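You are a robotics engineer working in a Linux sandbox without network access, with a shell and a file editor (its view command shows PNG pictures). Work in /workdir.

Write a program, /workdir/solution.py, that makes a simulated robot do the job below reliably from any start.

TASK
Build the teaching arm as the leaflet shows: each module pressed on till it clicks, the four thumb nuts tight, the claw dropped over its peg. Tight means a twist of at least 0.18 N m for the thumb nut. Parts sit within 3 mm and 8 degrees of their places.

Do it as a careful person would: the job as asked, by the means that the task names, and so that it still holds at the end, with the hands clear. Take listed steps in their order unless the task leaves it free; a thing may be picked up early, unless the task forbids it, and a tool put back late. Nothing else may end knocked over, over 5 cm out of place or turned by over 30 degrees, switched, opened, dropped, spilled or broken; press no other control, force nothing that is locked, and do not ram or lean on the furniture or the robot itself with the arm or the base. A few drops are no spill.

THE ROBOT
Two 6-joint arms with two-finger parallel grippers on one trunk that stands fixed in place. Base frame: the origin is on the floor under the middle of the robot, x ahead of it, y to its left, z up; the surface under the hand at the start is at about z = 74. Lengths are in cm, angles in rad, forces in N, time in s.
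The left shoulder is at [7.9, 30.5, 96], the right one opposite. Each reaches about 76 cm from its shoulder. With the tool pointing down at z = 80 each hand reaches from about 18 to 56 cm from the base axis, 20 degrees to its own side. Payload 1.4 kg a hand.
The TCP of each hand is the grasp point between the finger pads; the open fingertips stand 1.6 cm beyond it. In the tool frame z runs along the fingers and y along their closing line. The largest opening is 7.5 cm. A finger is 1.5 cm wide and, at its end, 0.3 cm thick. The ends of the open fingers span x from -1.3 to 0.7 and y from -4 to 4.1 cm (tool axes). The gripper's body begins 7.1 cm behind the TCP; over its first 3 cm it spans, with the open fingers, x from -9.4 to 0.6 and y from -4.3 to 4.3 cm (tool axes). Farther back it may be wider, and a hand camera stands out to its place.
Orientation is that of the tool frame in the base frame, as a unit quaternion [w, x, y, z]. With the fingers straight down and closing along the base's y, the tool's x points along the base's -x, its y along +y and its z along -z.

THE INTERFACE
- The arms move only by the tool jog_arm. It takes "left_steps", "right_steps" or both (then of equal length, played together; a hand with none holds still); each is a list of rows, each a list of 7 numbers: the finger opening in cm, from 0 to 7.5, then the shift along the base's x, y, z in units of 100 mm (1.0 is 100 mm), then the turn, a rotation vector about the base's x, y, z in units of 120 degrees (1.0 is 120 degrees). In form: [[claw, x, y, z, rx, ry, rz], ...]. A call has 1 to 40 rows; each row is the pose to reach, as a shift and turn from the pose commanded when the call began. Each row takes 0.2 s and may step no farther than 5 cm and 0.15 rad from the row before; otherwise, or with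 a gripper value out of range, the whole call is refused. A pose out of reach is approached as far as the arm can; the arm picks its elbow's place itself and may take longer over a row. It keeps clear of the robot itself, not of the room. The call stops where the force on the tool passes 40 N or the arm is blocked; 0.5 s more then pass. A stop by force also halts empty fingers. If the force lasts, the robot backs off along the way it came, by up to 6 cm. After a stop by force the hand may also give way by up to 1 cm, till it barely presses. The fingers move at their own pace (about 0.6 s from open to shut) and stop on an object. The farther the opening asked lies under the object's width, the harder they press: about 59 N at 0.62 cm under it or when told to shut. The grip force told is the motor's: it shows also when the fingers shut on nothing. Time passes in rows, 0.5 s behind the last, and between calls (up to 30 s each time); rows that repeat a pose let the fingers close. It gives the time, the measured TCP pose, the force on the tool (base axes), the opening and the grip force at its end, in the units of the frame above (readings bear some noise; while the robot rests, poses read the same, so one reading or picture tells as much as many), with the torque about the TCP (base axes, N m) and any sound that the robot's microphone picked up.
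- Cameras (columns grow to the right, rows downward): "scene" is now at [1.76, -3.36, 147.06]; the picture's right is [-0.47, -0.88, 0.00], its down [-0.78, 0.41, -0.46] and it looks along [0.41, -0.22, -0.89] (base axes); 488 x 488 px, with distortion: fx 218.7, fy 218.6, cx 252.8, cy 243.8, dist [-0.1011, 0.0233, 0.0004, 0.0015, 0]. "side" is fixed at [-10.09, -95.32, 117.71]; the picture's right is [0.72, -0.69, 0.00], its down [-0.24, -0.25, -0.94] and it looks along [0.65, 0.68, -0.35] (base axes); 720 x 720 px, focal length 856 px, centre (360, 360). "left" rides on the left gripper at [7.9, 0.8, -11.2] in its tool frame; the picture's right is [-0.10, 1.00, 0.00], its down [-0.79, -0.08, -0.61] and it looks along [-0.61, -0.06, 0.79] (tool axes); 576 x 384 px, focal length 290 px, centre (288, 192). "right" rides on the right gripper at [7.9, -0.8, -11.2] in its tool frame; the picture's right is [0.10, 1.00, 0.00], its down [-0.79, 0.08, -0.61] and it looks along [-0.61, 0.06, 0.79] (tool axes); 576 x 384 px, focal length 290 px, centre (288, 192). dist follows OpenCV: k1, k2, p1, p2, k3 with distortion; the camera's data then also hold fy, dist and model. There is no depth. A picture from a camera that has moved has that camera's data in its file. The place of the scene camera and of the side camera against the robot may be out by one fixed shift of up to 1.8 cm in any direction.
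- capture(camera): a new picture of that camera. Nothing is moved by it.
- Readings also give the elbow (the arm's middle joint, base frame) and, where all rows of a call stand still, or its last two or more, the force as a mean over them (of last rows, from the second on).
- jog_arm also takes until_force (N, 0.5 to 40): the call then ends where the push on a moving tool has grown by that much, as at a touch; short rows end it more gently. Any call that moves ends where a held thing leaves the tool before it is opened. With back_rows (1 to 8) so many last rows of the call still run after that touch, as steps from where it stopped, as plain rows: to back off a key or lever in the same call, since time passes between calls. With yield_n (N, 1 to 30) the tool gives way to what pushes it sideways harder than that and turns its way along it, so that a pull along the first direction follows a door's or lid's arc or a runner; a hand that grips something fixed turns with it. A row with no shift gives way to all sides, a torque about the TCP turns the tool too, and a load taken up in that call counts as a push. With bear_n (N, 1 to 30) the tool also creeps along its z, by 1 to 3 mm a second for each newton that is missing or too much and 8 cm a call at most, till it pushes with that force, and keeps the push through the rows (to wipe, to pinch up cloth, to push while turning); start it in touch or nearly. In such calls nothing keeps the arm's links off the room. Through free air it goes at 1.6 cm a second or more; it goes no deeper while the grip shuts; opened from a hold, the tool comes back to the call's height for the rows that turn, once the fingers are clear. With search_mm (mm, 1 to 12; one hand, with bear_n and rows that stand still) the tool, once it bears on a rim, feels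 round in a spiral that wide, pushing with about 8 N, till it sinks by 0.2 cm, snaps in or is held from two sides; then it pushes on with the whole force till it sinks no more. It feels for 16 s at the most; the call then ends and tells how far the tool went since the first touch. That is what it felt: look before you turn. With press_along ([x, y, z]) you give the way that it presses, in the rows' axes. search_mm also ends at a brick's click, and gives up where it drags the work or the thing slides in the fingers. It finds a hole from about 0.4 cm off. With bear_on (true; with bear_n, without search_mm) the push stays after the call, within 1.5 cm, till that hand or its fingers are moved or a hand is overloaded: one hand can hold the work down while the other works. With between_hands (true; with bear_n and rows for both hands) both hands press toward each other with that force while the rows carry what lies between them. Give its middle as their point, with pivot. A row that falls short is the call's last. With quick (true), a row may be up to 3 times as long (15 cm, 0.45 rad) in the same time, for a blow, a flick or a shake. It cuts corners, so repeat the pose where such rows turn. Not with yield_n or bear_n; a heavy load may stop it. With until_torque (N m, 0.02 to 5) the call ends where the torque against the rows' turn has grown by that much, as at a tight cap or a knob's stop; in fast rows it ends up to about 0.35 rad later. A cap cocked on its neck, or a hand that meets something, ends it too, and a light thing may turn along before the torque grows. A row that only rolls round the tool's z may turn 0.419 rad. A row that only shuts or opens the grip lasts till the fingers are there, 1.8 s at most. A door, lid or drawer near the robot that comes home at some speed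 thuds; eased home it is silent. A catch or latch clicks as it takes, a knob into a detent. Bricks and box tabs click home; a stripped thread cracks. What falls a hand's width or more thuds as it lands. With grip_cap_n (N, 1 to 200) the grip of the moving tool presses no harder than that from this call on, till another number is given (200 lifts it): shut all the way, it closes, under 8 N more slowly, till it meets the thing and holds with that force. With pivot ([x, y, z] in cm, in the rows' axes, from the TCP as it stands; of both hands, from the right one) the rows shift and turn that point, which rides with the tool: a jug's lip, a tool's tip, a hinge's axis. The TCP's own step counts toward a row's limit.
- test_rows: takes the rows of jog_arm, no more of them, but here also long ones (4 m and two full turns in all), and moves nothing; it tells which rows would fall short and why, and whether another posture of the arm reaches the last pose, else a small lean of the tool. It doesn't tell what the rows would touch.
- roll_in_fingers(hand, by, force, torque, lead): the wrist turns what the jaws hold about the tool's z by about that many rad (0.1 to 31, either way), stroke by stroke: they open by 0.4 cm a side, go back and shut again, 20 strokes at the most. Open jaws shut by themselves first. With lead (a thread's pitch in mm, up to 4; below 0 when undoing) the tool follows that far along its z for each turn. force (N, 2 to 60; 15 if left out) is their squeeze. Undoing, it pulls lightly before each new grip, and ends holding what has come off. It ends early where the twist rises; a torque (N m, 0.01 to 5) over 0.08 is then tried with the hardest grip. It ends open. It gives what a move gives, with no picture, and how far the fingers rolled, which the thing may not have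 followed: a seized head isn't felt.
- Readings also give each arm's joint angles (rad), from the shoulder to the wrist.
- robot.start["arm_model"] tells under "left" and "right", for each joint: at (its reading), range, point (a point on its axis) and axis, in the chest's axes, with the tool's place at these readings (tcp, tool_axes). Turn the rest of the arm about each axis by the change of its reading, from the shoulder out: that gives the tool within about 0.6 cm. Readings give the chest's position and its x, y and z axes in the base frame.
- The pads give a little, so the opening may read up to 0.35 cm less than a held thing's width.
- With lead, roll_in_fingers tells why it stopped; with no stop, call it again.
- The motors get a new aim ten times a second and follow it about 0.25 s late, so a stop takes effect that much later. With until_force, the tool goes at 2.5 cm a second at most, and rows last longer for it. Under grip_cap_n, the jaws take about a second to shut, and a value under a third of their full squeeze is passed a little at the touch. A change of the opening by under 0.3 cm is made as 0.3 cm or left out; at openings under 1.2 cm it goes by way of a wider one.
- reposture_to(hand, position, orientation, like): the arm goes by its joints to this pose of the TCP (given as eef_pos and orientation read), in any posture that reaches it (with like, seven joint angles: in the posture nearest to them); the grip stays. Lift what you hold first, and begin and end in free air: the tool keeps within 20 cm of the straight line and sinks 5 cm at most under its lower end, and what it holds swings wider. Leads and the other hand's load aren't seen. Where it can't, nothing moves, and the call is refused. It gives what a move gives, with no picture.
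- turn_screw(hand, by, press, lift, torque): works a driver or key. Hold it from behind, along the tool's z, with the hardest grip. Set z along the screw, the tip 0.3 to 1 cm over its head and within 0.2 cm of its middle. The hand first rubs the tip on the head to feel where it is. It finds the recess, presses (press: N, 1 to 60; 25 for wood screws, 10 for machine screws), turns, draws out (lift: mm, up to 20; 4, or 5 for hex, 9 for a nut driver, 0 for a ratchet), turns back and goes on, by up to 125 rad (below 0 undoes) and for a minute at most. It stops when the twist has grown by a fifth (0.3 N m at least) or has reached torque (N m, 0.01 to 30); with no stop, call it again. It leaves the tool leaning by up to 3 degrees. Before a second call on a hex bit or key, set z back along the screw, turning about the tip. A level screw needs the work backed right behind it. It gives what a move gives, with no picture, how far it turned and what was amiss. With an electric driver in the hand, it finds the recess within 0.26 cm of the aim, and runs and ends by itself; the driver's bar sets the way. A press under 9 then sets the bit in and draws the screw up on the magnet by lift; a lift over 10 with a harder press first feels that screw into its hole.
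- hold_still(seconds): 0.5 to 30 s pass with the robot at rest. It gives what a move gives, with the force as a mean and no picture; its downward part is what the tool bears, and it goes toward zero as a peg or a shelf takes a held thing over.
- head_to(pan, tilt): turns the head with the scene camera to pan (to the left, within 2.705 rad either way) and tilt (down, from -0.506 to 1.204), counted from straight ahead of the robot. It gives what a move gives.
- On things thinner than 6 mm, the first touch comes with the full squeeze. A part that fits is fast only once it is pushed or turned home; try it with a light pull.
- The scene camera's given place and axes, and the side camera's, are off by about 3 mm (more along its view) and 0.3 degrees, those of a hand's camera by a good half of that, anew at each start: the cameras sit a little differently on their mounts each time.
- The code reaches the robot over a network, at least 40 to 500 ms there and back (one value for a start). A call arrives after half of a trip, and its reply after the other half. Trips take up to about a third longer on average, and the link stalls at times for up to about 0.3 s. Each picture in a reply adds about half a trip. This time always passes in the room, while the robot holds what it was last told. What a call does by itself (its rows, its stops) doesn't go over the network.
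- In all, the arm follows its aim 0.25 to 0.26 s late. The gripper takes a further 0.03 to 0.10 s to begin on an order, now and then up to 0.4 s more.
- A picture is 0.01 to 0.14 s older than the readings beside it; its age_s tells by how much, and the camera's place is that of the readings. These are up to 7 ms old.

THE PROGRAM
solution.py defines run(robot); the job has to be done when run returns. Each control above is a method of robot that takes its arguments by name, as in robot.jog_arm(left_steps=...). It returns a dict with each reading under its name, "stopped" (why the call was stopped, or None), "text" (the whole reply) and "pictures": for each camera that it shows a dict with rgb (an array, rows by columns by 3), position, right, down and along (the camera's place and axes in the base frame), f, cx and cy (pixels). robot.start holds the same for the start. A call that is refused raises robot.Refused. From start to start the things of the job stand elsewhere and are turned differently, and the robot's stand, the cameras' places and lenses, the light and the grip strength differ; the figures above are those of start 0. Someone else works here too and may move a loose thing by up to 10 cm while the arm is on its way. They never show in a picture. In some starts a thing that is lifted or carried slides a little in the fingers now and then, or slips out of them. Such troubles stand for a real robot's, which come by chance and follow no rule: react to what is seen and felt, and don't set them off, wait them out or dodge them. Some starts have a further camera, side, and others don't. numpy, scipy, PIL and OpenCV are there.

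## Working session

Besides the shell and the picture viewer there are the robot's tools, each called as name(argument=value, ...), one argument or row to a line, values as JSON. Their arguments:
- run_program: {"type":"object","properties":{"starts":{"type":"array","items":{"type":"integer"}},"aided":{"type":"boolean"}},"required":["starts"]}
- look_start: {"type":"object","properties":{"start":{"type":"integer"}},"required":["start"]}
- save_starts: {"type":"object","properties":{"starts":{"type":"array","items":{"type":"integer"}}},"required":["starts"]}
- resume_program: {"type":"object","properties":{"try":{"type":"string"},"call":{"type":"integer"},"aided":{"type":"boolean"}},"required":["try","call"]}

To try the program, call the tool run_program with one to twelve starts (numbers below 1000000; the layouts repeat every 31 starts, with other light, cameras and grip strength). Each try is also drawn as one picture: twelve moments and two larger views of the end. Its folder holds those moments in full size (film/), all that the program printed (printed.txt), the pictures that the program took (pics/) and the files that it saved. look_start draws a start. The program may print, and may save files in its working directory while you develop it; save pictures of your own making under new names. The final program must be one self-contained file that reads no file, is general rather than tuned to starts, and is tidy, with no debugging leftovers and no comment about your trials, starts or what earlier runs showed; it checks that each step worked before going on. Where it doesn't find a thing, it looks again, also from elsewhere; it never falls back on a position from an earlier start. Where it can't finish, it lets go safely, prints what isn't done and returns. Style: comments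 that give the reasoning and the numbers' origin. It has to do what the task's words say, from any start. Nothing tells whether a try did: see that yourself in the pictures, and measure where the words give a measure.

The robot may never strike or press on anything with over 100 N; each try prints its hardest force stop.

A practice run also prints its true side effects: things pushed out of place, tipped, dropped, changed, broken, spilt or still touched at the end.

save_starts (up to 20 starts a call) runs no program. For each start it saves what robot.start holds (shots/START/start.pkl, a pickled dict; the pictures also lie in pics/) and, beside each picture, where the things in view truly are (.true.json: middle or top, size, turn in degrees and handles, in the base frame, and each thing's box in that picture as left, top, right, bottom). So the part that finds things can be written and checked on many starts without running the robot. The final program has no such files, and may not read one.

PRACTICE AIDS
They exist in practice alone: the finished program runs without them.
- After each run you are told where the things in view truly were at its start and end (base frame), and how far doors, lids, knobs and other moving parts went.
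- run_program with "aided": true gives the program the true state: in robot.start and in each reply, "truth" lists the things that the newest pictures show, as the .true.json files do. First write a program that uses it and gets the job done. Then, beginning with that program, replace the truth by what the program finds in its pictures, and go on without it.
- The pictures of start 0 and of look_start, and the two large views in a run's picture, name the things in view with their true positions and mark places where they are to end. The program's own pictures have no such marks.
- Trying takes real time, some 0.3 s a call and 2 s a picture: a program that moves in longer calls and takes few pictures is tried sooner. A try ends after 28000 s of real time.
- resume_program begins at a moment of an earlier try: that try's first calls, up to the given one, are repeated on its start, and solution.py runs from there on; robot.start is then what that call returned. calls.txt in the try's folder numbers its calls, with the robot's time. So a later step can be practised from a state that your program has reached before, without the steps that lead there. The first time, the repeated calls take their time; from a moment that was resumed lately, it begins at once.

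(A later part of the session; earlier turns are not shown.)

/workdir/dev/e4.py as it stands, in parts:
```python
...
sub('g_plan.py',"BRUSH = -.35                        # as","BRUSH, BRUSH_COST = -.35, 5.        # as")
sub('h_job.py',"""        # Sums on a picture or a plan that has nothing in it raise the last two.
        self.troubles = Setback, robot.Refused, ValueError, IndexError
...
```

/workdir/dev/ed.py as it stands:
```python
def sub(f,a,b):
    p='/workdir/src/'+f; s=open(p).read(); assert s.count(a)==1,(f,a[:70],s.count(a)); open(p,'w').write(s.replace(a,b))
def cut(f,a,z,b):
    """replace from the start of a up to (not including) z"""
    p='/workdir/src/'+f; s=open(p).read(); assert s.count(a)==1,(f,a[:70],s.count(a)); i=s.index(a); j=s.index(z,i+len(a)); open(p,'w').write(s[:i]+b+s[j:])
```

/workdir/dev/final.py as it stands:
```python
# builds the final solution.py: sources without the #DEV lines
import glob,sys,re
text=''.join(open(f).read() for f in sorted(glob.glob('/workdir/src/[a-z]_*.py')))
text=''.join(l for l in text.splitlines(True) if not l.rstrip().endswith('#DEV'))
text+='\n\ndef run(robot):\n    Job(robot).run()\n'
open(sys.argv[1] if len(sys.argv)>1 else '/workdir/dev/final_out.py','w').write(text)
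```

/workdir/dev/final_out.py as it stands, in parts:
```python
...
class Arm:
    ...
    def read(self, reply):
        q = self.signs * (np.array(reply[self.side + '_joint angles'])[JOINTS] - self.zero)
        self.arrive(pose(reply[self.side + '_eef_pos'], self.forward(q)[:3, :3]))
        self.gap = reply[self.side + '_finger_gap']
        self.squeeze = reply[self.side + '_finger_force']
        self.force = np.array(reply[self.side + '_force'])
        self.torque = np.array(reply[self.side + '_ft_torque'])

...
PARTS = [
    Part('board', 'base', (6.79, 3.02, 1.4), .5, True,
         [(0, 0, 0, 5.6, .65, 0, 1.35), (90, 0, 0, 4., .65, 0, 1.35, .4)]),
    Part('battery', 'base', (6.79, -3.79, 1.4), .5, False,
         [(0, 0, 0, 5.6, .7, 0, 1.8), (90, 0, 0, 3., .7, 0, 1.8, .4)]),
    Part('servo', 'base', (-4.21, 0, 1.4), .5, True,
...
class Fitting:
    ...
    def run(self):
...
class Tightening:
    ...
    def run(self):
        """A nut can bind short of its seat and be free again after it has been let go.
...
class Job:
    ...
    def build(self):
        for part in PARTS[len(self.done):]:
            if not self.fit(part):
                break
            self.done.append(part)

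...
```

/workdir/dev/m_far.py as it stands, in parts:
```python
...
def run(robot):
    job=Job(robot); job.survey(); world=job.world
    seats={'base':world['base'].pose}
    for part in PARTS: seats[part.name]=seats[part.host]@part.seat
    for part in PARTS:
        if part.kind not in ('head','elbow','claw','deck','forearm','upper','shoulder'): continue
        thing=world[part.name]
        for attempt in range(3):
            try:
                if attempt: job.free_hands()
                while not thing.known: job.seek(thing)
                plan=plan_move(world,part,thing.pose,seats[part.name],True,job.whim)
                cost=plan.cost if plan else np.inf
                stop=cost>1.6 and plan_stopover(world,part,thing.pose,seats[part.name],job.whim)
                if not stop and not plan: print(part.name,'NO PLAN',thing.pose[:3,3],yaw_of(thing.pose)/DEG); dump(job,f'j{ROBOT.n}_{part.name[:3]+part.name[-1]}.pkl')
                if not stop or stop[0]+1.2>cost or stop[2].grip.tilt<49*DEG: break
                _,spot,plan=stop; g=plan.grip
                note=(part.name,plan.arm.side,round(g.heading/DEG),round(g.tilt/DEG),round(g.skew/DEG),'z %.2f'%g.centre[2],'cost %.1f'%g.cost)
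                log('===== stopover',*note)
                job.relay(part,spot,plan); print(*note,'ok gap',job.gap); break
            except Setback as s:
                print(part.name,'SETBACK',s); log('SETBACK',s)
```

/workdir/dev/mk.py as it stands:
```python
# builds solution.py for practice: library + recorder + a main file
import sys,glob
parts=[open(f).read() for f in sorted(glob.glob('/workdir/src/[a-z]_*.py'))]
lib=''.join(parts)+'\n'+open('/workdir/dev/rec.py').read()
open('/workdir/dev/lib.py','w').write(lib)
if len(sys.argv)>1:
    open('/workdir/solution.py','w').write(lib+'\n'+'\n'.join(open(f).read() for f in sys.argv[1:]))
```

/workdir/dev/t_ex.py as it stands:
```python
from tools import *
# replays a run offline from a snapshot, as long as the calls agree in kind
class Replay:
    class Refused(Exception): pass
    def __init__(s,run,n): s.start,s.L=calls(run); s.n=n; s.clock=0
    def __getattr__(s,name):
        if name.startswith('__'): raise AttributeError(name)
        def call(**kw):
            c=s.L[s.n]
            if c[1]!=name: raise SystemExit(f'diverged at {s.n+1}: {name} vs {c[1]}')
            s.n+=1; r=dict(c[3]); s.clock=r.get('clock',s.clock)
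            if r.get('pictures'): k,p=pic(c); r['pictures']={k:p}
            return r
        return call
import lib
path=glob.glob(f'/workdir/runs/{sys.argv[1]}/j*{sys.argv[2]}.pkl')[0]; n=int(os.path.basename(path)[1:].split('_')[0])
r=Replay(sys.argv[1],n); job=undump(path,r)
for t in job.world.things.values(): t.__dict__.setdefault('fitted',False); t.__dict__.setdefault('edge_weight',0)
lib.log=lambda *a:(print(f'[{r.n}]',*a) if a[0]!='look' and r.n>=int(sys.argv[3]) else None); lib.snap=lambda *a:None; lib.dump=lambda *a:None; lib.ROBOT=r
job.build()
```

```bash
cd /workdir/dev; python - <<'EOF'
from ed import *
sub('h_job.py', "        for part in PARTS[len(self.done):]:\n", "        for part in PARTS:\n            if part in self.done: continue   #DEV\n")
EOF
python mk.py; python final.py; python final.py /workdir/solution.py; cp /workdir/solution.py ../old/solution_042.py; rm -rf ../old/src_042; cp -r ../src ../old/src_042
python - <<'EOF'
import symtable,builtins
src=open('/workdir/solution.py').read(); top=symtable.symtable(src,'s','exec')
defined={s.get_name() for s in top.get_symbols() if s.is_assigned() or s.is_imported() or s.is_namespace()}|set(dir(builtins))
def walk(t):
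    for s in t.get_symbols():
        if s.is_global() and s.is_referenced() and s.get_name() not in defined: print('undefined',s.get_name(),t.get_name())
        if t.get_type()=='function' and s.is_local() and s.is_assigned() and not s.is_referenced() and s.get_name()!='_' and not any(s.get_name() in [x.get_name() for x in c.get_symbols()] for c in t.get_children()): print('unused',s.get_name(),t.get_name())
    for c in t.get_children(): walk(c)
walk(top)
EOF
cat > t_fin.py <<'EOF'
from tools import *
src=open('t_ex.py').read().split('import lib')[0]; exec(src)
import final_out, numpy as np
class R(Replay):
    worst=0
    def __getattr__(s,name):
        f=Replay.__getattr__(s,name)
        def call(**kw):
            old=s.L[s.n][2]
            for k in kw:
                if k.endswith('steps') and k in old:
                    a,b=np.array(kw[k]),np.array(old[k])
                    R.worst=max(R.worst,abs(a-b).max() if a.shape==b.shape else 9)
            return f(**kw)
        return call
r=R(sys.argv[1],0)
try: final_out.run(r)
except SystemExit as e: print(e)
print(sys.argv[1],r.n,len(r.L),R.worst)
EOF
(timeout 500 python t_fin.py 041_start345 2>&1 | tail -5) & (timeout 500 python t_fin.py 041_start346 2>&1 | tail -5); wait
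```

```text
unused centre skin
unused axes skin
unused colour skin
unused normal skin
unused z seat_wall
unused dx seat_wall
unused dy seat_wall
unused features __init__
unused areas spots
unused stride jog
unused start jog
unused origin line
unused places place_leaflet
unused level survey
unused thickness finger_points
unused width travel
unused rough grips_of
unused end_to_end toppled_grips
unused y free_spots
unused crook plan_swing
unused base seek
shoulder: stopped in row 4 (right hand): the held thing left the tool; the commanded pose is now the measured one
claw: it lies elsewhere than thought
The teaching arm is built.
041_start345 816 816 0
nut 2: stopped in row 1 (right hand): the held thing left the tool; the commanded pose is now the measured one
head: it lies elsewhere than thought
The teaching arm is built.
041_start346 809 809 0
```

```bash
cd /workdir; ls; wc -l solution.py; cmp solution.py old/solution_042.py && echo same; python -c "import ast;ast.parse(open('solution.py').read());print('ok')"; grep -n "#DEV" solution.py | head
```

```text
dev
old
pics
runs
shots
solution.py
src
start0
v
2810 solution.py
same
ok
```

run_program(
  starts=[348,349,350,351,352,353,354,355,356,357,358,359],
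)

```text
start 348: the program ran to its end; ended at 1419 s after 781 calls; force stops 0; side effects: none; picture: runs/042_start348/film.png
truly, at the start (base frame, cm): arm base middle [48.5, -6.5, 77.2], turned -98.0 degrees; battery pack middle [41.5, -25.1, 74.9], turned -75.0 degrees; spacer middle [51.4, 33.4, 76.7], turned -90.0 degrees; spacer middle [51.3, 28.4, 76.7], turned -90.0 degrees; spacer middle [51.3, 23.4, 76.7], turned -90.0 degrees; spacer middle [51.3, 18.4, 76.7], turned -90.0 degrees; deck plate middle [60.7, 15.4, 75.7], turned -91.0 degrees; claw middle [74.5, -35.5, 75.1], turned -101.0 degrees; control board middle [46.4, -33.5, 75.2], turned -89.0 degrees; radio module middle [52.3, -40.0, 75.0], turned -103.0 degrees; base servo middle [47.9, 10.5, 76.6], turned -101.0 degrees; thumb nut middle [45.8, 33.5, 75.4], turned -90.0 degrees; thumb nut middle [45.7, 28.5, 75.4], turned -90.0 degrees; thumb nut middle [45.7, 23.5, 75.4], turned -90.0 degrees; thumb nut middle [45.7, 18.5, 75.4], turned -90.0 degrees; turret disc middle [55.5, -23.5, 75.1], turned -74.0 degrees
truly, at the end (base frame, cm): arm base middle [48.1, -6.4, 77.2], turned -99.0 degrees; battery pack middle [43.3, -12.5, 76.3], turned -99.0 degrees; spacer middle [44.5, -6.1, 77.3], turned -129.0 degrees; spacer middle [46.1, 2.7, 77.3], turned -129.0 degrees; spacer middle [51.7, -7.3, 77.3], turned -129.0 degrees; spacer middle [53.1, 1.6, 77.3], turned -99.0 degrees; deck plate middle [48.8, -2.3, 79.5], turned -99.0 degrees; claw middle [47.3, -12.0, 94.7], turned -99.0 degrees; control board middle [50.0, -13.6, 76.6], turned -100.0 degrees; radio module middle [49.8, -15.0, 78.1], turned -100.0 degrees; base servo middle [48.8, -2.3, 78.1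], turned -99.0 degrees; thumb nut middle [44.5, -6.1, 80.4], turned -138.0 degrees; thumb nut middle [46.0, 2.8, 80.4], turned -154.0 degrees; thumb nut middle [51.6, -7.3, 80.4], turned -108.0 degrees; thumb nut middle [53.1, 1.6, 80.4], turned -106.0 degrees; turret disc middle [48.8, -2.3, 81.0], turned -99.0 degrees
The teaching arm is built.

start 349: the program ran to its end; ended at 1505 s after 740 calls; force stops 0; side effects: none; picture: runs/042_start349/film.png
truly, at the start (base frame, cm): arm base middle [48.7, 6.1, 77.2], turned -92.0 degrees; battery pack middle [46.8, -17.0, 74.9], turned -84.0 degrees; spacer middle [45.1, 45.5, 76.7], turned -69.0 degrees; spacer middle [46.9, 40.8, 76.7], turned -69.0 degrees; spacer middle [48.7, 36.1, 76.7], turned -69.0 degrees; spacer middle [50.5, 31.5, 76.7], turned -69.0 degrees; deck plate middle [62.9, 25.1, 75.7], turned -93.0 degrees; claw middle [68.0, -28.6, 75.1], turned -53.0 degrees; control board middle [33.7, -24.5, 75.2], turned -74.0 degrees; radio module middle [44.8, -25.5, 75.0], turned -101.0 degrees; base servo middle [36.4, 13.4, 76.6], turned -75.0 degrees; thumb nut middle [39.9, 43.5, 75.4], turned -69.0 degrees; thumb nut middle [41.7, 38.8, 75.4], turned -69.0 degrees; thumb nut middle [43.5, 34.1, 75.4], turned -69.0 degrees; thumb nut middle [45.2, 29.5, 75.4], turned -69.0 degrees; turret disc middle [54.6, -16.4, 75.1], turned -106.0 degrees
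truly, at the end (base frame, cm): arm base middle [48.7, 6.3, 77.2], turned -92.0 degrees; battery pack middle [44.8, -0.4, 76.3], turned -92.0 degrees; spacer middle [45.1, 6.1, 77.3], turned -121.0 degrees; spacer middle [45.4, 15.1, 77.3], turned -107.0 degrees; spacer middle [52.3, 5.9, 77.3], turned -109.0 degrees; spacer middle [52.6, 14.9, 77.3], turned -92.0 degrees; deck plate middle [48.9, 10.5, 79.5], turned -91.0 degrees; claw middle [48.4, 0.7, 94.7], turned -93.0 degrees; control board middle [51.5, -0.6, 76.6], turned -92.0 degrees; radio module middle [51.5, -2.0, 78.1], turned -92.0 degrees; base servo middle [48.9, 10.5, 78.1], turned -92.0 degrees; thumb nut middle [45.1, 6.1, 80.4], turned -122.0 degrees; thumb nut middle [45.4, 15.1, 80.4], turned -107.0 degrees; thumb nut middle [52.3, 5.9, 80.4], turned -100.0 degrees; thumb nut middle [52.6, 14.9, 80.4], turned -86.0 degrees; turret disc middle [48.9, 10.5, 81.0], turned -92.0 degrees
board: stopped in row 17 (right hand): the held thing left the tool; the commanded pose is now the measured one
The teaching arm is built.

start 350: the program ran to its end; ended at 1824 s after 849 calls; force stops 0; side effects: none; picture: runs/042_start350/film.png
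truly, at the start (base frame, cm): arm base middle [51.3, -7.3, 77.2], turned -108.0 degrees; battery pack middle [43.9, -25.6, 74.9], turned -84.0 degrees; spacer middle [47.7, 33.8, 76.7], turned -78.0 degrees; spacer middle [48.8, 28.9, 76.7], turned -78.0 degrees; spacer middle [49.9, 24.0, 76.7], turned -78.0 degrees; spacer middle [51.0, 19.1, 76.7], turned -78.0 degrees; deck plate middle [62.0, 16.2, 75.7], turned -88.0 degrees; claw middle [69.3, -39.8, 75.1], turned -75.0 degrees; control board middle [46.6, -35.9, 75.2], turned -75.0 degrees; radio module middle [45.4, -42.2, 75.0], turned -60.0 degrees; base servo middle [43.2, 11.1, 76.6], turned -64.0 degrees; thumb nut middle [42.3, 32.6, 75.4], turned -78.0 degrees; thumb nut middle [43.3, 27.7, 75.4], turned -78.0 degrees; thumb nut middle [44.4, 22.8, 75.4], turned -78.0 degrees; thumb nut middle [45.5, 17.9, 75.4], turned -78.0 degrees; turret disc middle [55.1, -25.0, 75.1], turned -101.0 degrees
truly, at the end (base frame, cm): arm base middle [51.3, -7.1, 77.2], turned -108.0 degrees; battery pack middle [45.7, -12.4, 76.3], turned -108.0 degrees; spacer middle [47.8, -6.4, 77.3], turned -126.0 degrees; spacer middle [50.5, 2.3, 77.3], turned -107.0 degrees; spacer middle [54.7, -8.5, 77.3], turned -108.0 degrees; spacer middle [57.4, 0.1, 77.3], turned -93.0 degrees; deck plate middle [52.6, -3.1, 79.5], turned -108.0 degrees; claw middle [49.6, -12.5, 94.7], turned -108.0 degrees; control board middle [52.1, -14.5, 76.6], turned -108.0 degrees; radio module middle [51.7, -15.8, 78.1], turned -107.0 degrees; base servo middle [52.6, -3.1, 78.1], turned -107.0 degrees; thumb nut middle [47.8, -6.3, 80.4], turned -120.0 degrees; thumb nut middle [50.5, 2.3, 80.4], turned -102.0 degrees; thumb nut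 middle [54.6, -8.5, 80.4], turned -104.0 degrees; thumb nut middle [57.3, 0.1, 80.4], turned 174.0 degrees; turret disc middle [52.6, -3.1, 81.0], turned -108.0 degrees
disc: it lies elsewhere than thought
The teaching arm is built.

start 351: the program ran to its end; ended at 1377 s after 706 calls; force stops 0; side effects: none; picture: runs/042_start351/film.png
truly, at the start (base frame, cm): arm base middle [50.5, -4.2, 77.2], turned -89.0 degrees; battery pack middle [42.6, -25.1, 74.9], turned -45.0 degrees; spacer middle [47.2, 36.4, 76.7], turned -84.0 degrees; spacer middle [47.8, 31.5, 76.7], turned -84.0 degrees; spacer middle [48.3, 26.5, 76.7], turned -84.0 degrees; spacer middle [48.9, 21.5, 76.7], turned -84.0 degrees; deck plate middle [59.1, 15.5, 75.7], turned -88.0 degrees; claw middle [62.7, -33.1, 75.1], turned -70.0 degrees; control board middle [47.4, -34.6, 75.2], turned -94.0 degrees; radio module middle [51.1, -42.0, 75.0], turned -60.0 degrees; base servo middle [41.5, 10.9, 76.6], turned -85.0 degrees; thumb nut middle [41.6, 35.8, 75.4], turned -84.0 degrees; thumb nut middle [42.2, 30.8, 75.4], turned -84.0 degrees; thumb nut middle [42.7, 25.9, 75.4], turned -84.0 degrees; thumb nut middle [43.3, 20.9, 75.4], turned -84.0 degrees; turret disc middle [51.6, -22.2, 75.1], turned -124.0 degrees
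truly, at the end (base frame, cm): arm base middle [50.6, -4.1, 77.2], turned -89.0 degrees; battery pack middle [46.9, -10.9, 76.3], turned -89.0 degrees; spacer middle [46.9, -4.4, 77.3], turned -133.0 degrees; spacer middle [46.8, 4.5, 77.3], turned -119.0 degrees; spacer middle [54.2, -4.3, 77.3], turned -103.0 degrees; spacer middle [53.9, 4.7, 77.3], turned -104.0 degrees; deck plate middle [50.5, 0.1, 79.5], turned -88.0 degrees; claw middle [50.6, -9.8, 94.7], turned -89.0 degrees; control board middle [53.7, -10.8, 76.6], turned -89.0 degrees; radio module middle [53.7, -12.2, 78.1], turned -89.0 degrees; base servo middle [50.5, 0.1, 78.1], turned -89.0 degrees; thumb nut middle [47.0, -4.5, 80.4], turned -125.0 degrees; thumb nut middle [46.8, 4.5, 80.4], turned -108.0 degrees; thumb nut middle [54.2, -4.3, 80.4], turned -108.0 degrees; thumb nut middle [54.0, 4.7, 80.4], turned -94.0 degrees; turret disc middle [50.5, 0.1, 81.0], turned -89.0 degrees
The teaching arm is built.

start 352: the program ran to its end; ended at 15 s after 8 calls; force stops 0; side effects: none; picture: runs/042_start352/film.png
truly, at the start (base frame, cm): arm base middle [48.8, -27.8, 77.2], turned -85.0 degrees; battery pack middle [43.7, -46.8, 74.9], turned -59.0 degrees; spacer middle [45.1, 16.8, 76.7], turned -68.0 degrees; spacer middle [46.9, 12.2, 76.7], turned -68.0 degrees; spacer middle [48.8, 7.5, 76.7], turned -68.0 degrees; spacer middle [50.6, 2.9, 76.7], turned -68.0 degrees; deck plate middle [60.8, -1.4, 75.7], turned -89.0 degrees; claw middle [62.1, -61.6, 75.1], turned -96.0 degrees; control board middle [34.2, -53.4, 75.2], turned -118.0 degrees; radio module middle [58.0, -52.8, 75.0], turned -65.0 degrees; base servo middle [33.9, -20.6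, 76.6], turned -78.0 degrees; thumb nut middle [39.9, 14.8, 75.4], turned -68.0 degrees; thumb nut middle [41.7, 10.1, 75.4], turned -68.0 degrees; thumb nut middle [43.6, 5.5, 75.4], turned -68.0 degrees; thumb nut middle [45.4, 0.8, 75.4], turned -68.0 degrees; turret disc middle [54.3, -44.1, 75.1], turned -93.0 degrees
truly, at the end (base frame, cm): arm base middle [48.8, -27.8, 77.2], turned -85.0 degrees; battery pack middle [43.7, -46.8, 74.9], turned -59.0 degrees; spacer middle [45.1, 16.8, 76.7], turned -68.0 degrees; spacer middle [46.9, 12.2, 76.7], turned -68.0 degrees; spacer middle [48.8, 7.5, 76.7], turned -68.0 degrees; spacer middle [50.6, 2.9, 76.7], turned -68.0 degrees; deck plate middle [60.8, -1.4, 75.7], turned -89.0 degrees; claw middle [62.1, -61.6, 75.1], turned -96.0 degrees; control board middle [34.2, -53.4, 75.2], turned -118.0 degrees; radio module middle [58.0, -52.8, 75.0], turned -65.0 degrees; base servo middle [33.9, -20.6, 76.6], turned -78.0 degrees; thumb nut middle [39.9, 14.8, 75.4], turned -68.0 degrees; thumb nut middle [41.7, 10.1, 75.4], turned -68.0 degrees; thumb nut middle [43.6, 5.5, 75.4], turned -68.0 degrees; thumb nut middle [45.4, 0.8, 75.4], turned -68.0 degrees; turret disc middle [54.3, -44.1, 75.1], turned -93.0 degrees
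the base is not to be seen
Not done: board, battery, servo, radio, spacer 1, spacer 2, spacer 3, spacer 4, deck, nut 1, nut 2, nut 3, nut 4, disc, shoulder, upper, elbow, forearm, head, claw

start 353: the program ran to its end; ended at 1376 s after 738 calls; force stops 0; side effects: none; picture: runs/042_start353/film.png
truly, at the start (base frame, cm): arm base middle [49.3, -8.1, 77.2], turned -89.0 degrees; battery pack middle [33.8, -22.6, 74.9], turned -101.0 degrees; spacer middle [48.2, 36.9, 76.7], turned -80.0 degrees; spacer middle [49.1, 32.0, 76.7], turned -80.0 degrees; spacer middle [50.0, 27.1, 76.7], turned -80.0 degrees; spacer middle [50.9, 22.2, 76.7], turned -80.0 degrees; deck plate middle [61.2, 16.4, 75.7], turned -107.0 degrees; claw middle [62.2, -42.4, 75.1], turned -87.0 degrees; control board middle [41.6, -26.0, 75.2], turned -114.0 degrees; radio module middle [37.5, -43.8, 75.0], turned -105.0 degrees; base servo middle [47.2, 6.8, 76.6], turned -98.0 degrees; thumb nut middle [42.7, 35.9, 75.4], turned -80.0 degrees; thumb nut middle [43.6, 31.0, 75.4], turned -80.0 degrees; thumb nut middle [44.5, 26.1, 75.4], turned -80.0 degrees; thumb nut middle [45.4, 21.2, 75.4], turned -80.0 degrees; turret disc middle [52.6, -25.6, 75.1], turned -116.0 degrees
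truly, at the end (base frame, cm): arm base middle [49.3, -8.0, 77.2], turned -88.0 degrees; battery pack middle [45.7, -14.9, 76.3], turned -88.0 degrees; spacer middle [45.7, -8.4, 77.3], turned -133.0 degrees; spacer middle [45.4, 0.6, 77.3], turned -118.0 degrees; spacer middle [52.9, -8.2, 77.3], turned -118.0 degrees; spacer middle [52.6, 0.7, 77.3], turned -103.0 degrees; deck plate middle [49.1, -3.9, 79.5], turned -88.0 degrees; claw middle [49.4, -13.7, 94.7], turned -88.0 degrees; control board middle [52.5, -14.7, 76.6], turned -88.0 degrees; radio module middle [52.6, -16.1, 78.1], turned -88.0 degrees; base servo middle [49.2, -3.8, 78.1], turned -88.0 degrees; thumb nut middle [45.7, -8.4, 80.4], turned -127.0 degrees; thumb nut middle [45.4, 0.5, 80.4], turned -109.0 degrees; thumb nut middle [52.9, -8.2, 80.4], turned -129.0 degrees; thumb nut middle [52.6, 0.8, 80.4], turned -94.0 degrees; turret disc middle [49.2, -3.8, 81.0], turned -88.0 degrees
nut 2: stopped in row 5 (left hand): the held thing left the tool; the commanded pose is now the measured one
disc: it lies elsewhere than thought
The teaching arm is built.

start 354: the program ran to its end; ended at 1329 s after 839 calls; force stops 0; side effects: none; picture: runs/042_start354/film.png
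truly, at the start (base frame, cm): arm base middle [51.8, 3.5, 77.2], turned -90.0 degrees; battery pack middle [38.0, -11.1, 74.9], turned -79.0 degrees; spacer middle [44.3, 43.7, 76.7], turned -108.0 degrees; spacer middle [42.7, 39.0, 76.7], turned -108.0 degrees; spacer middle [41.2, 34.2, 76.7], turned -108.0 degrees; spacer middle [39.6, 29.5, 76.7], turned -108.0 degrees; deck plate middle [56.5, 23.1, 75.7], turned -105.0 degrees; claw middle [62.3, -27.6, 75.1], turned -93.0 degrees; control board middle [42.8, -20.3, 75.2], turned -87.0 degrees; radio module middle [35.7, -28.7, 75.0], turned -60.0 degrees; base servo middle [39.3, 11.6, 76.6], turned -62.0 degrees; thumb nut middle [39.0, 45.5, 75.4], turned -108.0 degrees; thumb nut middle [37.4, 40.8, 75.4], turned -108.0 degrees; thumb nut middle [35.9, 36.0, 75.4], turned -108.0 degrees; thumb nut middle [34.3, 31.3, 75.4], turned -108.0 degrees; turret disc middle [51.5, -19.0, 75.1], turned -80.0 degrees
truly, at the end (base frame, cm): arm base middle [51.8, 3.7, 77.2], turned -90.0 degrees; battery pack middle [48.1, -3.1, 76.3], turned -90.0 degrees; spacer middle [48.3, 3.4, 77.3], turned -164.0 degrees; spacer middle [48.2, 12.4, 77.3], turned -134.0 degrees; spacer middle [55.5, 3.4, 77.3], turned -150.0 degrees; spacer middle [55.4, 12.5, 77.3], turned -119.0 degrees; deck plate middle [51.9, 7.9, 79.5], turned -90.0 degrees; claw middle [51.7, -1.9, 94.7], turned -91.0 degrees; control board middle [54.8, -3.1, 76.6], turned -90.0 degrees; radio module middle [54.8, -4.5, 78.1], turned -90.0 degrees; base servo middle [51.8, 7.9, 78.1], turned -90.0 degrees; thumb nut middle [48.2, 3.4, 80.4], turned -174.0 degrees; thumb nut middle [48.2, 12.4, 80.4], turned -156.0 degrees; thumb nut middle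 [55.4, 3.4, 80.4], turned -177.0 degrees; thumb nut middle [55.4, 12.4, 80.4], turned -142.0 degrees; turret disc middle [51.8, 7.9, 81.0], turned -89.0 degrees
deck: stopped in row 4 (left hand): the held thing left the tool; the commanded pose is now the measured one
The teaching arm is built.

start 355: the program ran to its end; ended at 1326 s after 783 calls; force stops 0; side effects: none; picture: runs/042_start355/film.png
truly, at the start (base frame, cm): arm base middle [50.3, 4.4, 77.2], turned -84.0 degrees; battery pack middle [40.2, -17.9, 74.9], turned -83.0 degrees; spacer middle [44.0, 46.3, 76.7], turned -84.0 degrees; spacer middle [44.5, 41.3, 76.7], turned -84.0 degrees; spacer middle [45.0, 36.3, 76.7], turned -84.0 degrees; spacer middle [45.5, 31.4, 76.7], turned -84.0 degrees; deck plate middle [57.9, 26.0, 75.7], turned -73.0 degrees; claw middle [72.1, -28.1, 75.1], turned -73.0 degrees; control board middle [48.4, -21.2, 75.2], turned -95.0 degrees; radio module middle [54.7, -21.3, 75.0], turned -86.0 degrees; base servo middle [37.8, 13.1, 76.6], turned -90.0 degrees; thumb nut middle [38.4, 45.7, 75.4], turned -84.0 degrees; thumb nut middle [38.9, 40.7, 75.4], turned -84.0 degrees; thumb nut middle [39.4, 35.8, 75.4], turned -84.0 degrees; thumb nut middle [40.0, 30.8, 75.4], turned -84.0 degrees; turret disc middle [50.3, -12.7, 75.1], turned -50.0 degrees
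truly, at the end (base frame, cm): arm base middle [50.3, 4.5, 77.2], turned -84.0 degrees; battery pack middle [47.3, -2.6, 76.3], turned -84.0 degrees; spacer middle [46.8, 3.9, 77.3], turned -144.0 degrees; spacer middle [45.8, 12.8, 77.3], turned -114.0 degrees; spacer middle [54.0, 4.6, 77.3], turned -114.0 degrees; spacer middle [53.0, 13.6, 77.3], turned -99.0 degrees; deck plate middle [49.9, 8.7, 79.5], turned -84.0 degrees; claw middle [50.7, -1.1, 94.7], turned -85.0 degrees; control board middle [54.0, -1.9, 76.6], turned -84.0 degrees; radio module middle [54.2, -3.3, 78.1], turned -85.0 degrees; base servo middle [49.9, 8.7, 78.1], turned -84.0 degrees; thumb nut middle [46.8, 3.9, 80.4], turned -138.0 degrees; thumb nut middle [45.8, 12.8, 80.4], turned -140.0 degrees; thumb nut middle [54.0, 4.6, 80.4], turned 176.0 degrees; thumb nut middle [53.0, 13.6, 80.4], turned -89.0 degrees; turret disc middle [49.9, 8.7, 81.0], turned -83.0 degrees
disc: it lies elsewhere than thought
claw: it lies elsewhere than thought
The teaching arm is built.

start 356: the program ran to its end; ended at 1474 s after 795 calls; force stops 0; side effects: none; picture: runs/042_start356/film.png
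truly, at the start (base frame, cm): arm base middle [51.0, -0.7, 77.2], turned -88.0 degrees; battery pack middle [41.1, -17.7, 74.9], turned -84.0 degrees; spacer middle [35.3, 39.8, 76.7], turned -67.0 degrees; spacer middle [37.2, 35.2, 76.7], turned -67.0 degrees; spacer middle [39.2, 30.6, 76.7], turned -67.0 degrees; spacer middle [41.1, 26.0, 76.7], turned -67.0 degrees; deck plate middle [58.7, 20.7, 75.7], turned -120.0 degrees; claw middle [73.0, -20.2, 75.1], turned -77.0 degrees; control board middle [33.7, -30.4, 75.2], turned -110.0 degrees; radio module middle [42.9, -40.4, 75.0], turned -94.0 degrees; base servo middle [32.8, 9.6, 76.6], turned -101.0 degrees; thumb nut middle [30.1, 37.6, 75.4], turned -67.0 degrees; thumb nut middle [32.1, 33.0, 75.4], turned -67.0 degrees; thumb nut middle [34.0, 28.4, 75.4], turned -67.0 degrees; thumb nut middle [36.0, 23.8, 75.4], turned -67.0 degrees; turret disc middle [54.6, -21.7, 75.1], turned -109.0 degrees
truly, at the end (base frame, cm): arm base middle [51.0, -0.6, 77.2], turned -88.0 degrees; battery pack middle [47.5, -7.5, 76.3], turned -88.0 degrees; spacer middle [47.4, -1.0, 77.3], turned -133.0 degrees; spacer middle [47.0, 8.0, 77.3], turned -103.0 degrees; spacer middle [54.6, -0.8, 77.3], turned -87.0 degrees; spacer middle [54.2, 8.2, 77.3], turned -88.0 degrees; deck plate middle [50.8, 3.6, 79.5], turned -88.0 degrees; claw middle [51.0, -6.3, 94.7], turned -90.0 degrees; control board middle [54.2, -7.3, 76.6], turned -88.0 degrees; radio module middle [54.3, -8.7, 78.1], turned -88.0 degrees; base servo middle [50.8, 3.6, 78.1], turned -88.0 degrees; thumb nut middle [47.4, -1.0, 80.4], turned -126.0 degrees; thumb nut middle [47.1, 8.0, 80.4], turned -95.0 degrees; thumb nut middle [54.6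, -0.8, 80.4], turned -80.0 degrees; thumb nut middle [54.3, 8.2, 80.4], turned -77.0 degrees; turret disc middle [50.8, 3.6, 81.0], turned -88.0 degrees
upper: stopped in row 6 (right hand): the held thing left the tool; the commanded pose is now the measured one
upper: the upper is not where it was
The teaching arm is built.

start 357: the program ran to its end; ended at 1638 s after 873 calls; force stops 0; side effects: none; picture: runs/042_start357/film.png
truly, at the start (base frame, cm): arm base middle [58.8, -0.5, 77.2], turned -90.0 degrees; battery pack middle [44.0, -9.1, 74.9], turned -94.0 degrees; spacer middle [53.9, 36.6, 76.7], turned -113.0 degrees; spacer middle [52.0, 32.0, 76.7], turned -113.0 degrees; spacer middle [50.0, 27.4, 76.7], turned -113.0 degrees; spacer middle [48.1, 22.8, 76.7], turned -113.0 degrees; deck plate middle [64.0, 22.3, 75.7], turned -87.0 degrees; claw middle [68.1, -32.1, 75.1], turned -105.0 degrees; control board middle [37.6, -22.0, 75.2], turned -134.0 degrees; radio module middle [52.7, -40.8, 75.0], turned -65.0 degrees; base servo middle [41.3, 14.0, 76.6], turned -82.0 degrees; thumb nut middle [48.7, 38.8, 75.4], turned -113.0 degrees; thumb nut middle [46.8, 34.2, 75.4], turned -113.0 degrees; thumb nut middle [44.9, 29.6, 75.4], turned -113.0 degrees; thumb nut middle [42.9, 25.0, 75.4], turned -113.0 degrees; turret disc middle [54.7, -18.9, 75.1], turned -70.0 degrees
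truly, at the end (base frame, cm): arm base middle [58.7, -0.4, 77.2], turned -90.0 degrees; battery pack middle [54.9, -7.1, 76.3], turned -90.0 degrees; spacer middle [55.1, -0.7, 77.3], turned -150.0 degrees; spacer middle [55.1, 8.3, 77.3], turned -150.0 degrees; spacer middle [62.3, -0.7, 77.3], turned -136.0 degrees; spacer middle [62.3, 8.3, 77.3], turned -121.0 degrees; deck plate middle [58.7, 3.8, 79.5], turned -91.0 degrees; claw middle [58.3, -6.0, 94.7], turned -92.0 degrees; control board middle [61.6, -7.2, 76.6], turned -90.0 degrees; radio module middle [61.6, -8.6, 78.1], turned -91.0 degrees; base servo middle [58.7, 3.8, 78.1], turned -90.0 degrees; thumb nut middle [55.1, -0.6, 80.4], turned -152.0 degrees; thumb nut middle [55.1, 8.4, 80.4], turned -148.0 degrees; thumb nut middle [62.3, -0.7, 80.4], turned -163.0 degrees; thumb nut middle [62.3, 8.3, 80.4], turned -129.0 degrees; turret disc middle [58.7, 3.8, 81.0], turned -91.0 degrees
The teaching arm is built.

start 358: the program ran to its end; ended at 1588 s after 820 calls; force stops 0; side effects: none; picture: runs/042_start358/film.png
truly, at the start (base frame, cm): arm base middle [55.6, -2.7, 77.2], turned -87.0 degrees; battery pack middle [41.6, -12.6, 74.9], turned -53.0 degrees; spacer middle [49.1, 40.5, 76.7], turned -85.0 degrees; spacer middle [49.5, 35.5, 76.7], turned -85.0 degrees; spacer middle [49.9, 30.5, 76.7], turned -85.0 degrees; spacer middle [50.3, 25.6, 76.7], turned -85.0 degrees; deck plate middle [60.5, 19.0, 75.7], turned -107.0 degrees; claw middle [67.5, -33.3, 75.1], turned -86.0 degrees; control board middle [47.0, -21.0, 75.2], turned -69.0 degrees; radio module middle [44.1, -27.2, 75.0], turned -116.0 degrees; base servo middle [45.1, 8.4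, 76.6], turned -83.0 degrees; thumb nut middle [43.6, 40.1, 75.4], turned -85.0 degrees; thumb nut middle [44.0, 35.1, 75.4], turned -85.0 degrees; thumb nut middle [44.4, 30.1, 75.4], turned -85.0 degrees; thumb nut middle [44.8, 25.1, 75.4], turned -85.0 degrees; turret disc middle [57.3, -19.6, 75.1], turned -98.0 degrees
truly, at the end (base frame, cm): arm base middle [55.6, -2.6, 77.2], turned -87.0 degrees; battery pack middle [52.1, -9.6, 76.3], turned -87.0 degrees; spacer middle [52.0, -3.1, 77.3], turned -162.0 degrees; spacer middle [51.6, 5.9, 77.3], turned -119.0 degrees; spacer middle [59.2, -2.8, 77.3], turned -117.0 degrees; spacer middle [58.8, 6.2, 77.3], turned -103.0 degrees; deck plate middle [55.4, 1.5, 79.5], turned -88.0 degrees; claw middle [55.8, -8.3, 94.7], turned -88.0 degrees; control board middle [58.9, -9.3, 76.6], turned -88.0 degrees; radio module middle [58.9, -10.7, 78.1], turned -88.0 degrees; base servo middle [55.4, 1.6, 78.1], turned -87.0 degrees; thumb nut middle [52.0, -3.1, 80.4], turned -138.0 degrees; thumb nut middle [51.6, 5.9, 80.4], turned -108.0 degrees; thumb nut middle [59.2, -2.8, 80.4], turned -123.0 degrees; thumb nut middle [58.8, 6.2, 80.4], turned -93.0 degrees; turret disc middle [55.4, 1.6, 81.0], turned -87.0 degrees
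The teaching arm is built.

start 359: the program ran to its end; ended at 1562 s after 721 calls; force stops 0; side effects: none; picture: runs/042_start359/film.png
truly, at the start (base frame, cm): arm base middle [49.6, -0.5, 77.2], turned -85.0 degrees; battery pack middle [36.0, -8.3, 74.9], turned -106.0 degrees; spacer middle [36.4, 41.0, 76.7], turned -64.0 degrees; spacer middle [38.6, 36.5, 76.7], turned -64.0 degrees; spacer middle [40.8, 32.0, 76.7], turned -64.0 degrees; spacer middle [43.1, 27.5, 76.7], turned -64.0 degrees; deck plate middle [55.7, 21.9, 75.7], turned -85.0 degrees; claw middle [56.3, -27.9, 75.1], turned -109.0 degrees; control board middle [47.5, -27.0, 75.2], turned -77.0 degrees; radio module middle [33.7, -24.8, 75.0], turned -76.0 degrees; base servo middle [36.8, 9.9, 76.6], turned -98.0 degrees; thumb nut middle [31.4, 38.5, 75.4], turned -64.0 degrees; thumb nut middle [33.6, 34.0, 75.4], turned -64.0 degrees; thumb nut middle [35.8, 29.5, 75.4], turned -64.0 degrees; thumb nut middle [38.0, 25.0, 75.4], turned -64.0 degrees; turret disc middle [57.7, -17.0, 75.1], turned -90.0 degrees
truly, at the end (base frame, cm): arm base middle [49.7, -0.4, 77.2], turned -85.0 degrees; battery pack middle [46.5, -7.5, 76.3], turned -85.0 degrees; spacer middle [46.1, -1.1, 77.3], turned -130.0 degrees; spacer middle [45.3, 7.9, 77.3], turned -100.0 degrees; spacer middle [53.3, -0.4, 77.3], turned -99.0 degrees; spacer middle [52.5, 8.6, 77.3], turned -84.0 degrees; deck plate middle [49.3, 3.8, 79.5], turned -85.0 degrees; claw middle [50.0, -6.1, 94.7], turned -86.0 degrees; control board middle [53.3, -6.9, 76.6], turned -85.0 degrees; radio module middle [53.4, -8.3, 78.1], turned -85.0 degrees; base servo middle [49.3, 3.8,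 78.1], turned -85.0 degrees; thumb nut middle [46.1, -1.0, 80.4], turned -121.0 degrees; thumb nut middle [45.3, 7.9, 80.4], turned -104.0 degrees; thumb nut middle [53.3, -0.4, 80.4], turned -88.0 degrees; thumb nut middle [52.5, 8.6, 80.4], turned -73.0 degrees; turret disc middle [49.3, 3.8, 81.0], turned -84.0 degrees
claw: it lies elsewhere than thought
The teaching arm is built.
```

```bash
cd /workdir; ls runs/042_start352 runs/042_start352/pics; cat runs/042_start352/calls.txt; cat runs/042_start352/printed.txt; wc -l src/*
```

```text
runs/042_start352:
calls.txt
film
film.png
pics
printed.txt
solution.py

runs/042_start352/pics:
000_left.json
000_left.png
000_right.json
000_right.png
000_scene.json
000_scene.png
000_side.json
000_side.png
002_right.json
002_right.png
005_right.json
005_right.png
007_right.json
007_right.png
010_right.json
010_right.png
1 2.1 s jog_arm
2 2.5 s capture
3 5.2 s jog_arm
4 5.7 s capture
5 9.1 s jog_arm
6 9.6 s capture
7 13.9 s jog_arm
8 14.5 s capture
the base is not to be seen
Not done: board, battery, servo, radio, spacer 1, spacer 2, spacer 3, spacer 4, deck, nut 1, nut 2, nut 3, nut 4, disc, shoulder, upper, elbow, forearm, head, claw
   312 src/a_geometry.py
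    90 src/b_shapes.py
   234 src/c_vision.py
   203 src/d_belief.py
   307 src/e_arm.py
   409 src/f_world.py
   490 src/g_plan.py
   800 src/h_job.py
  2845 total
```

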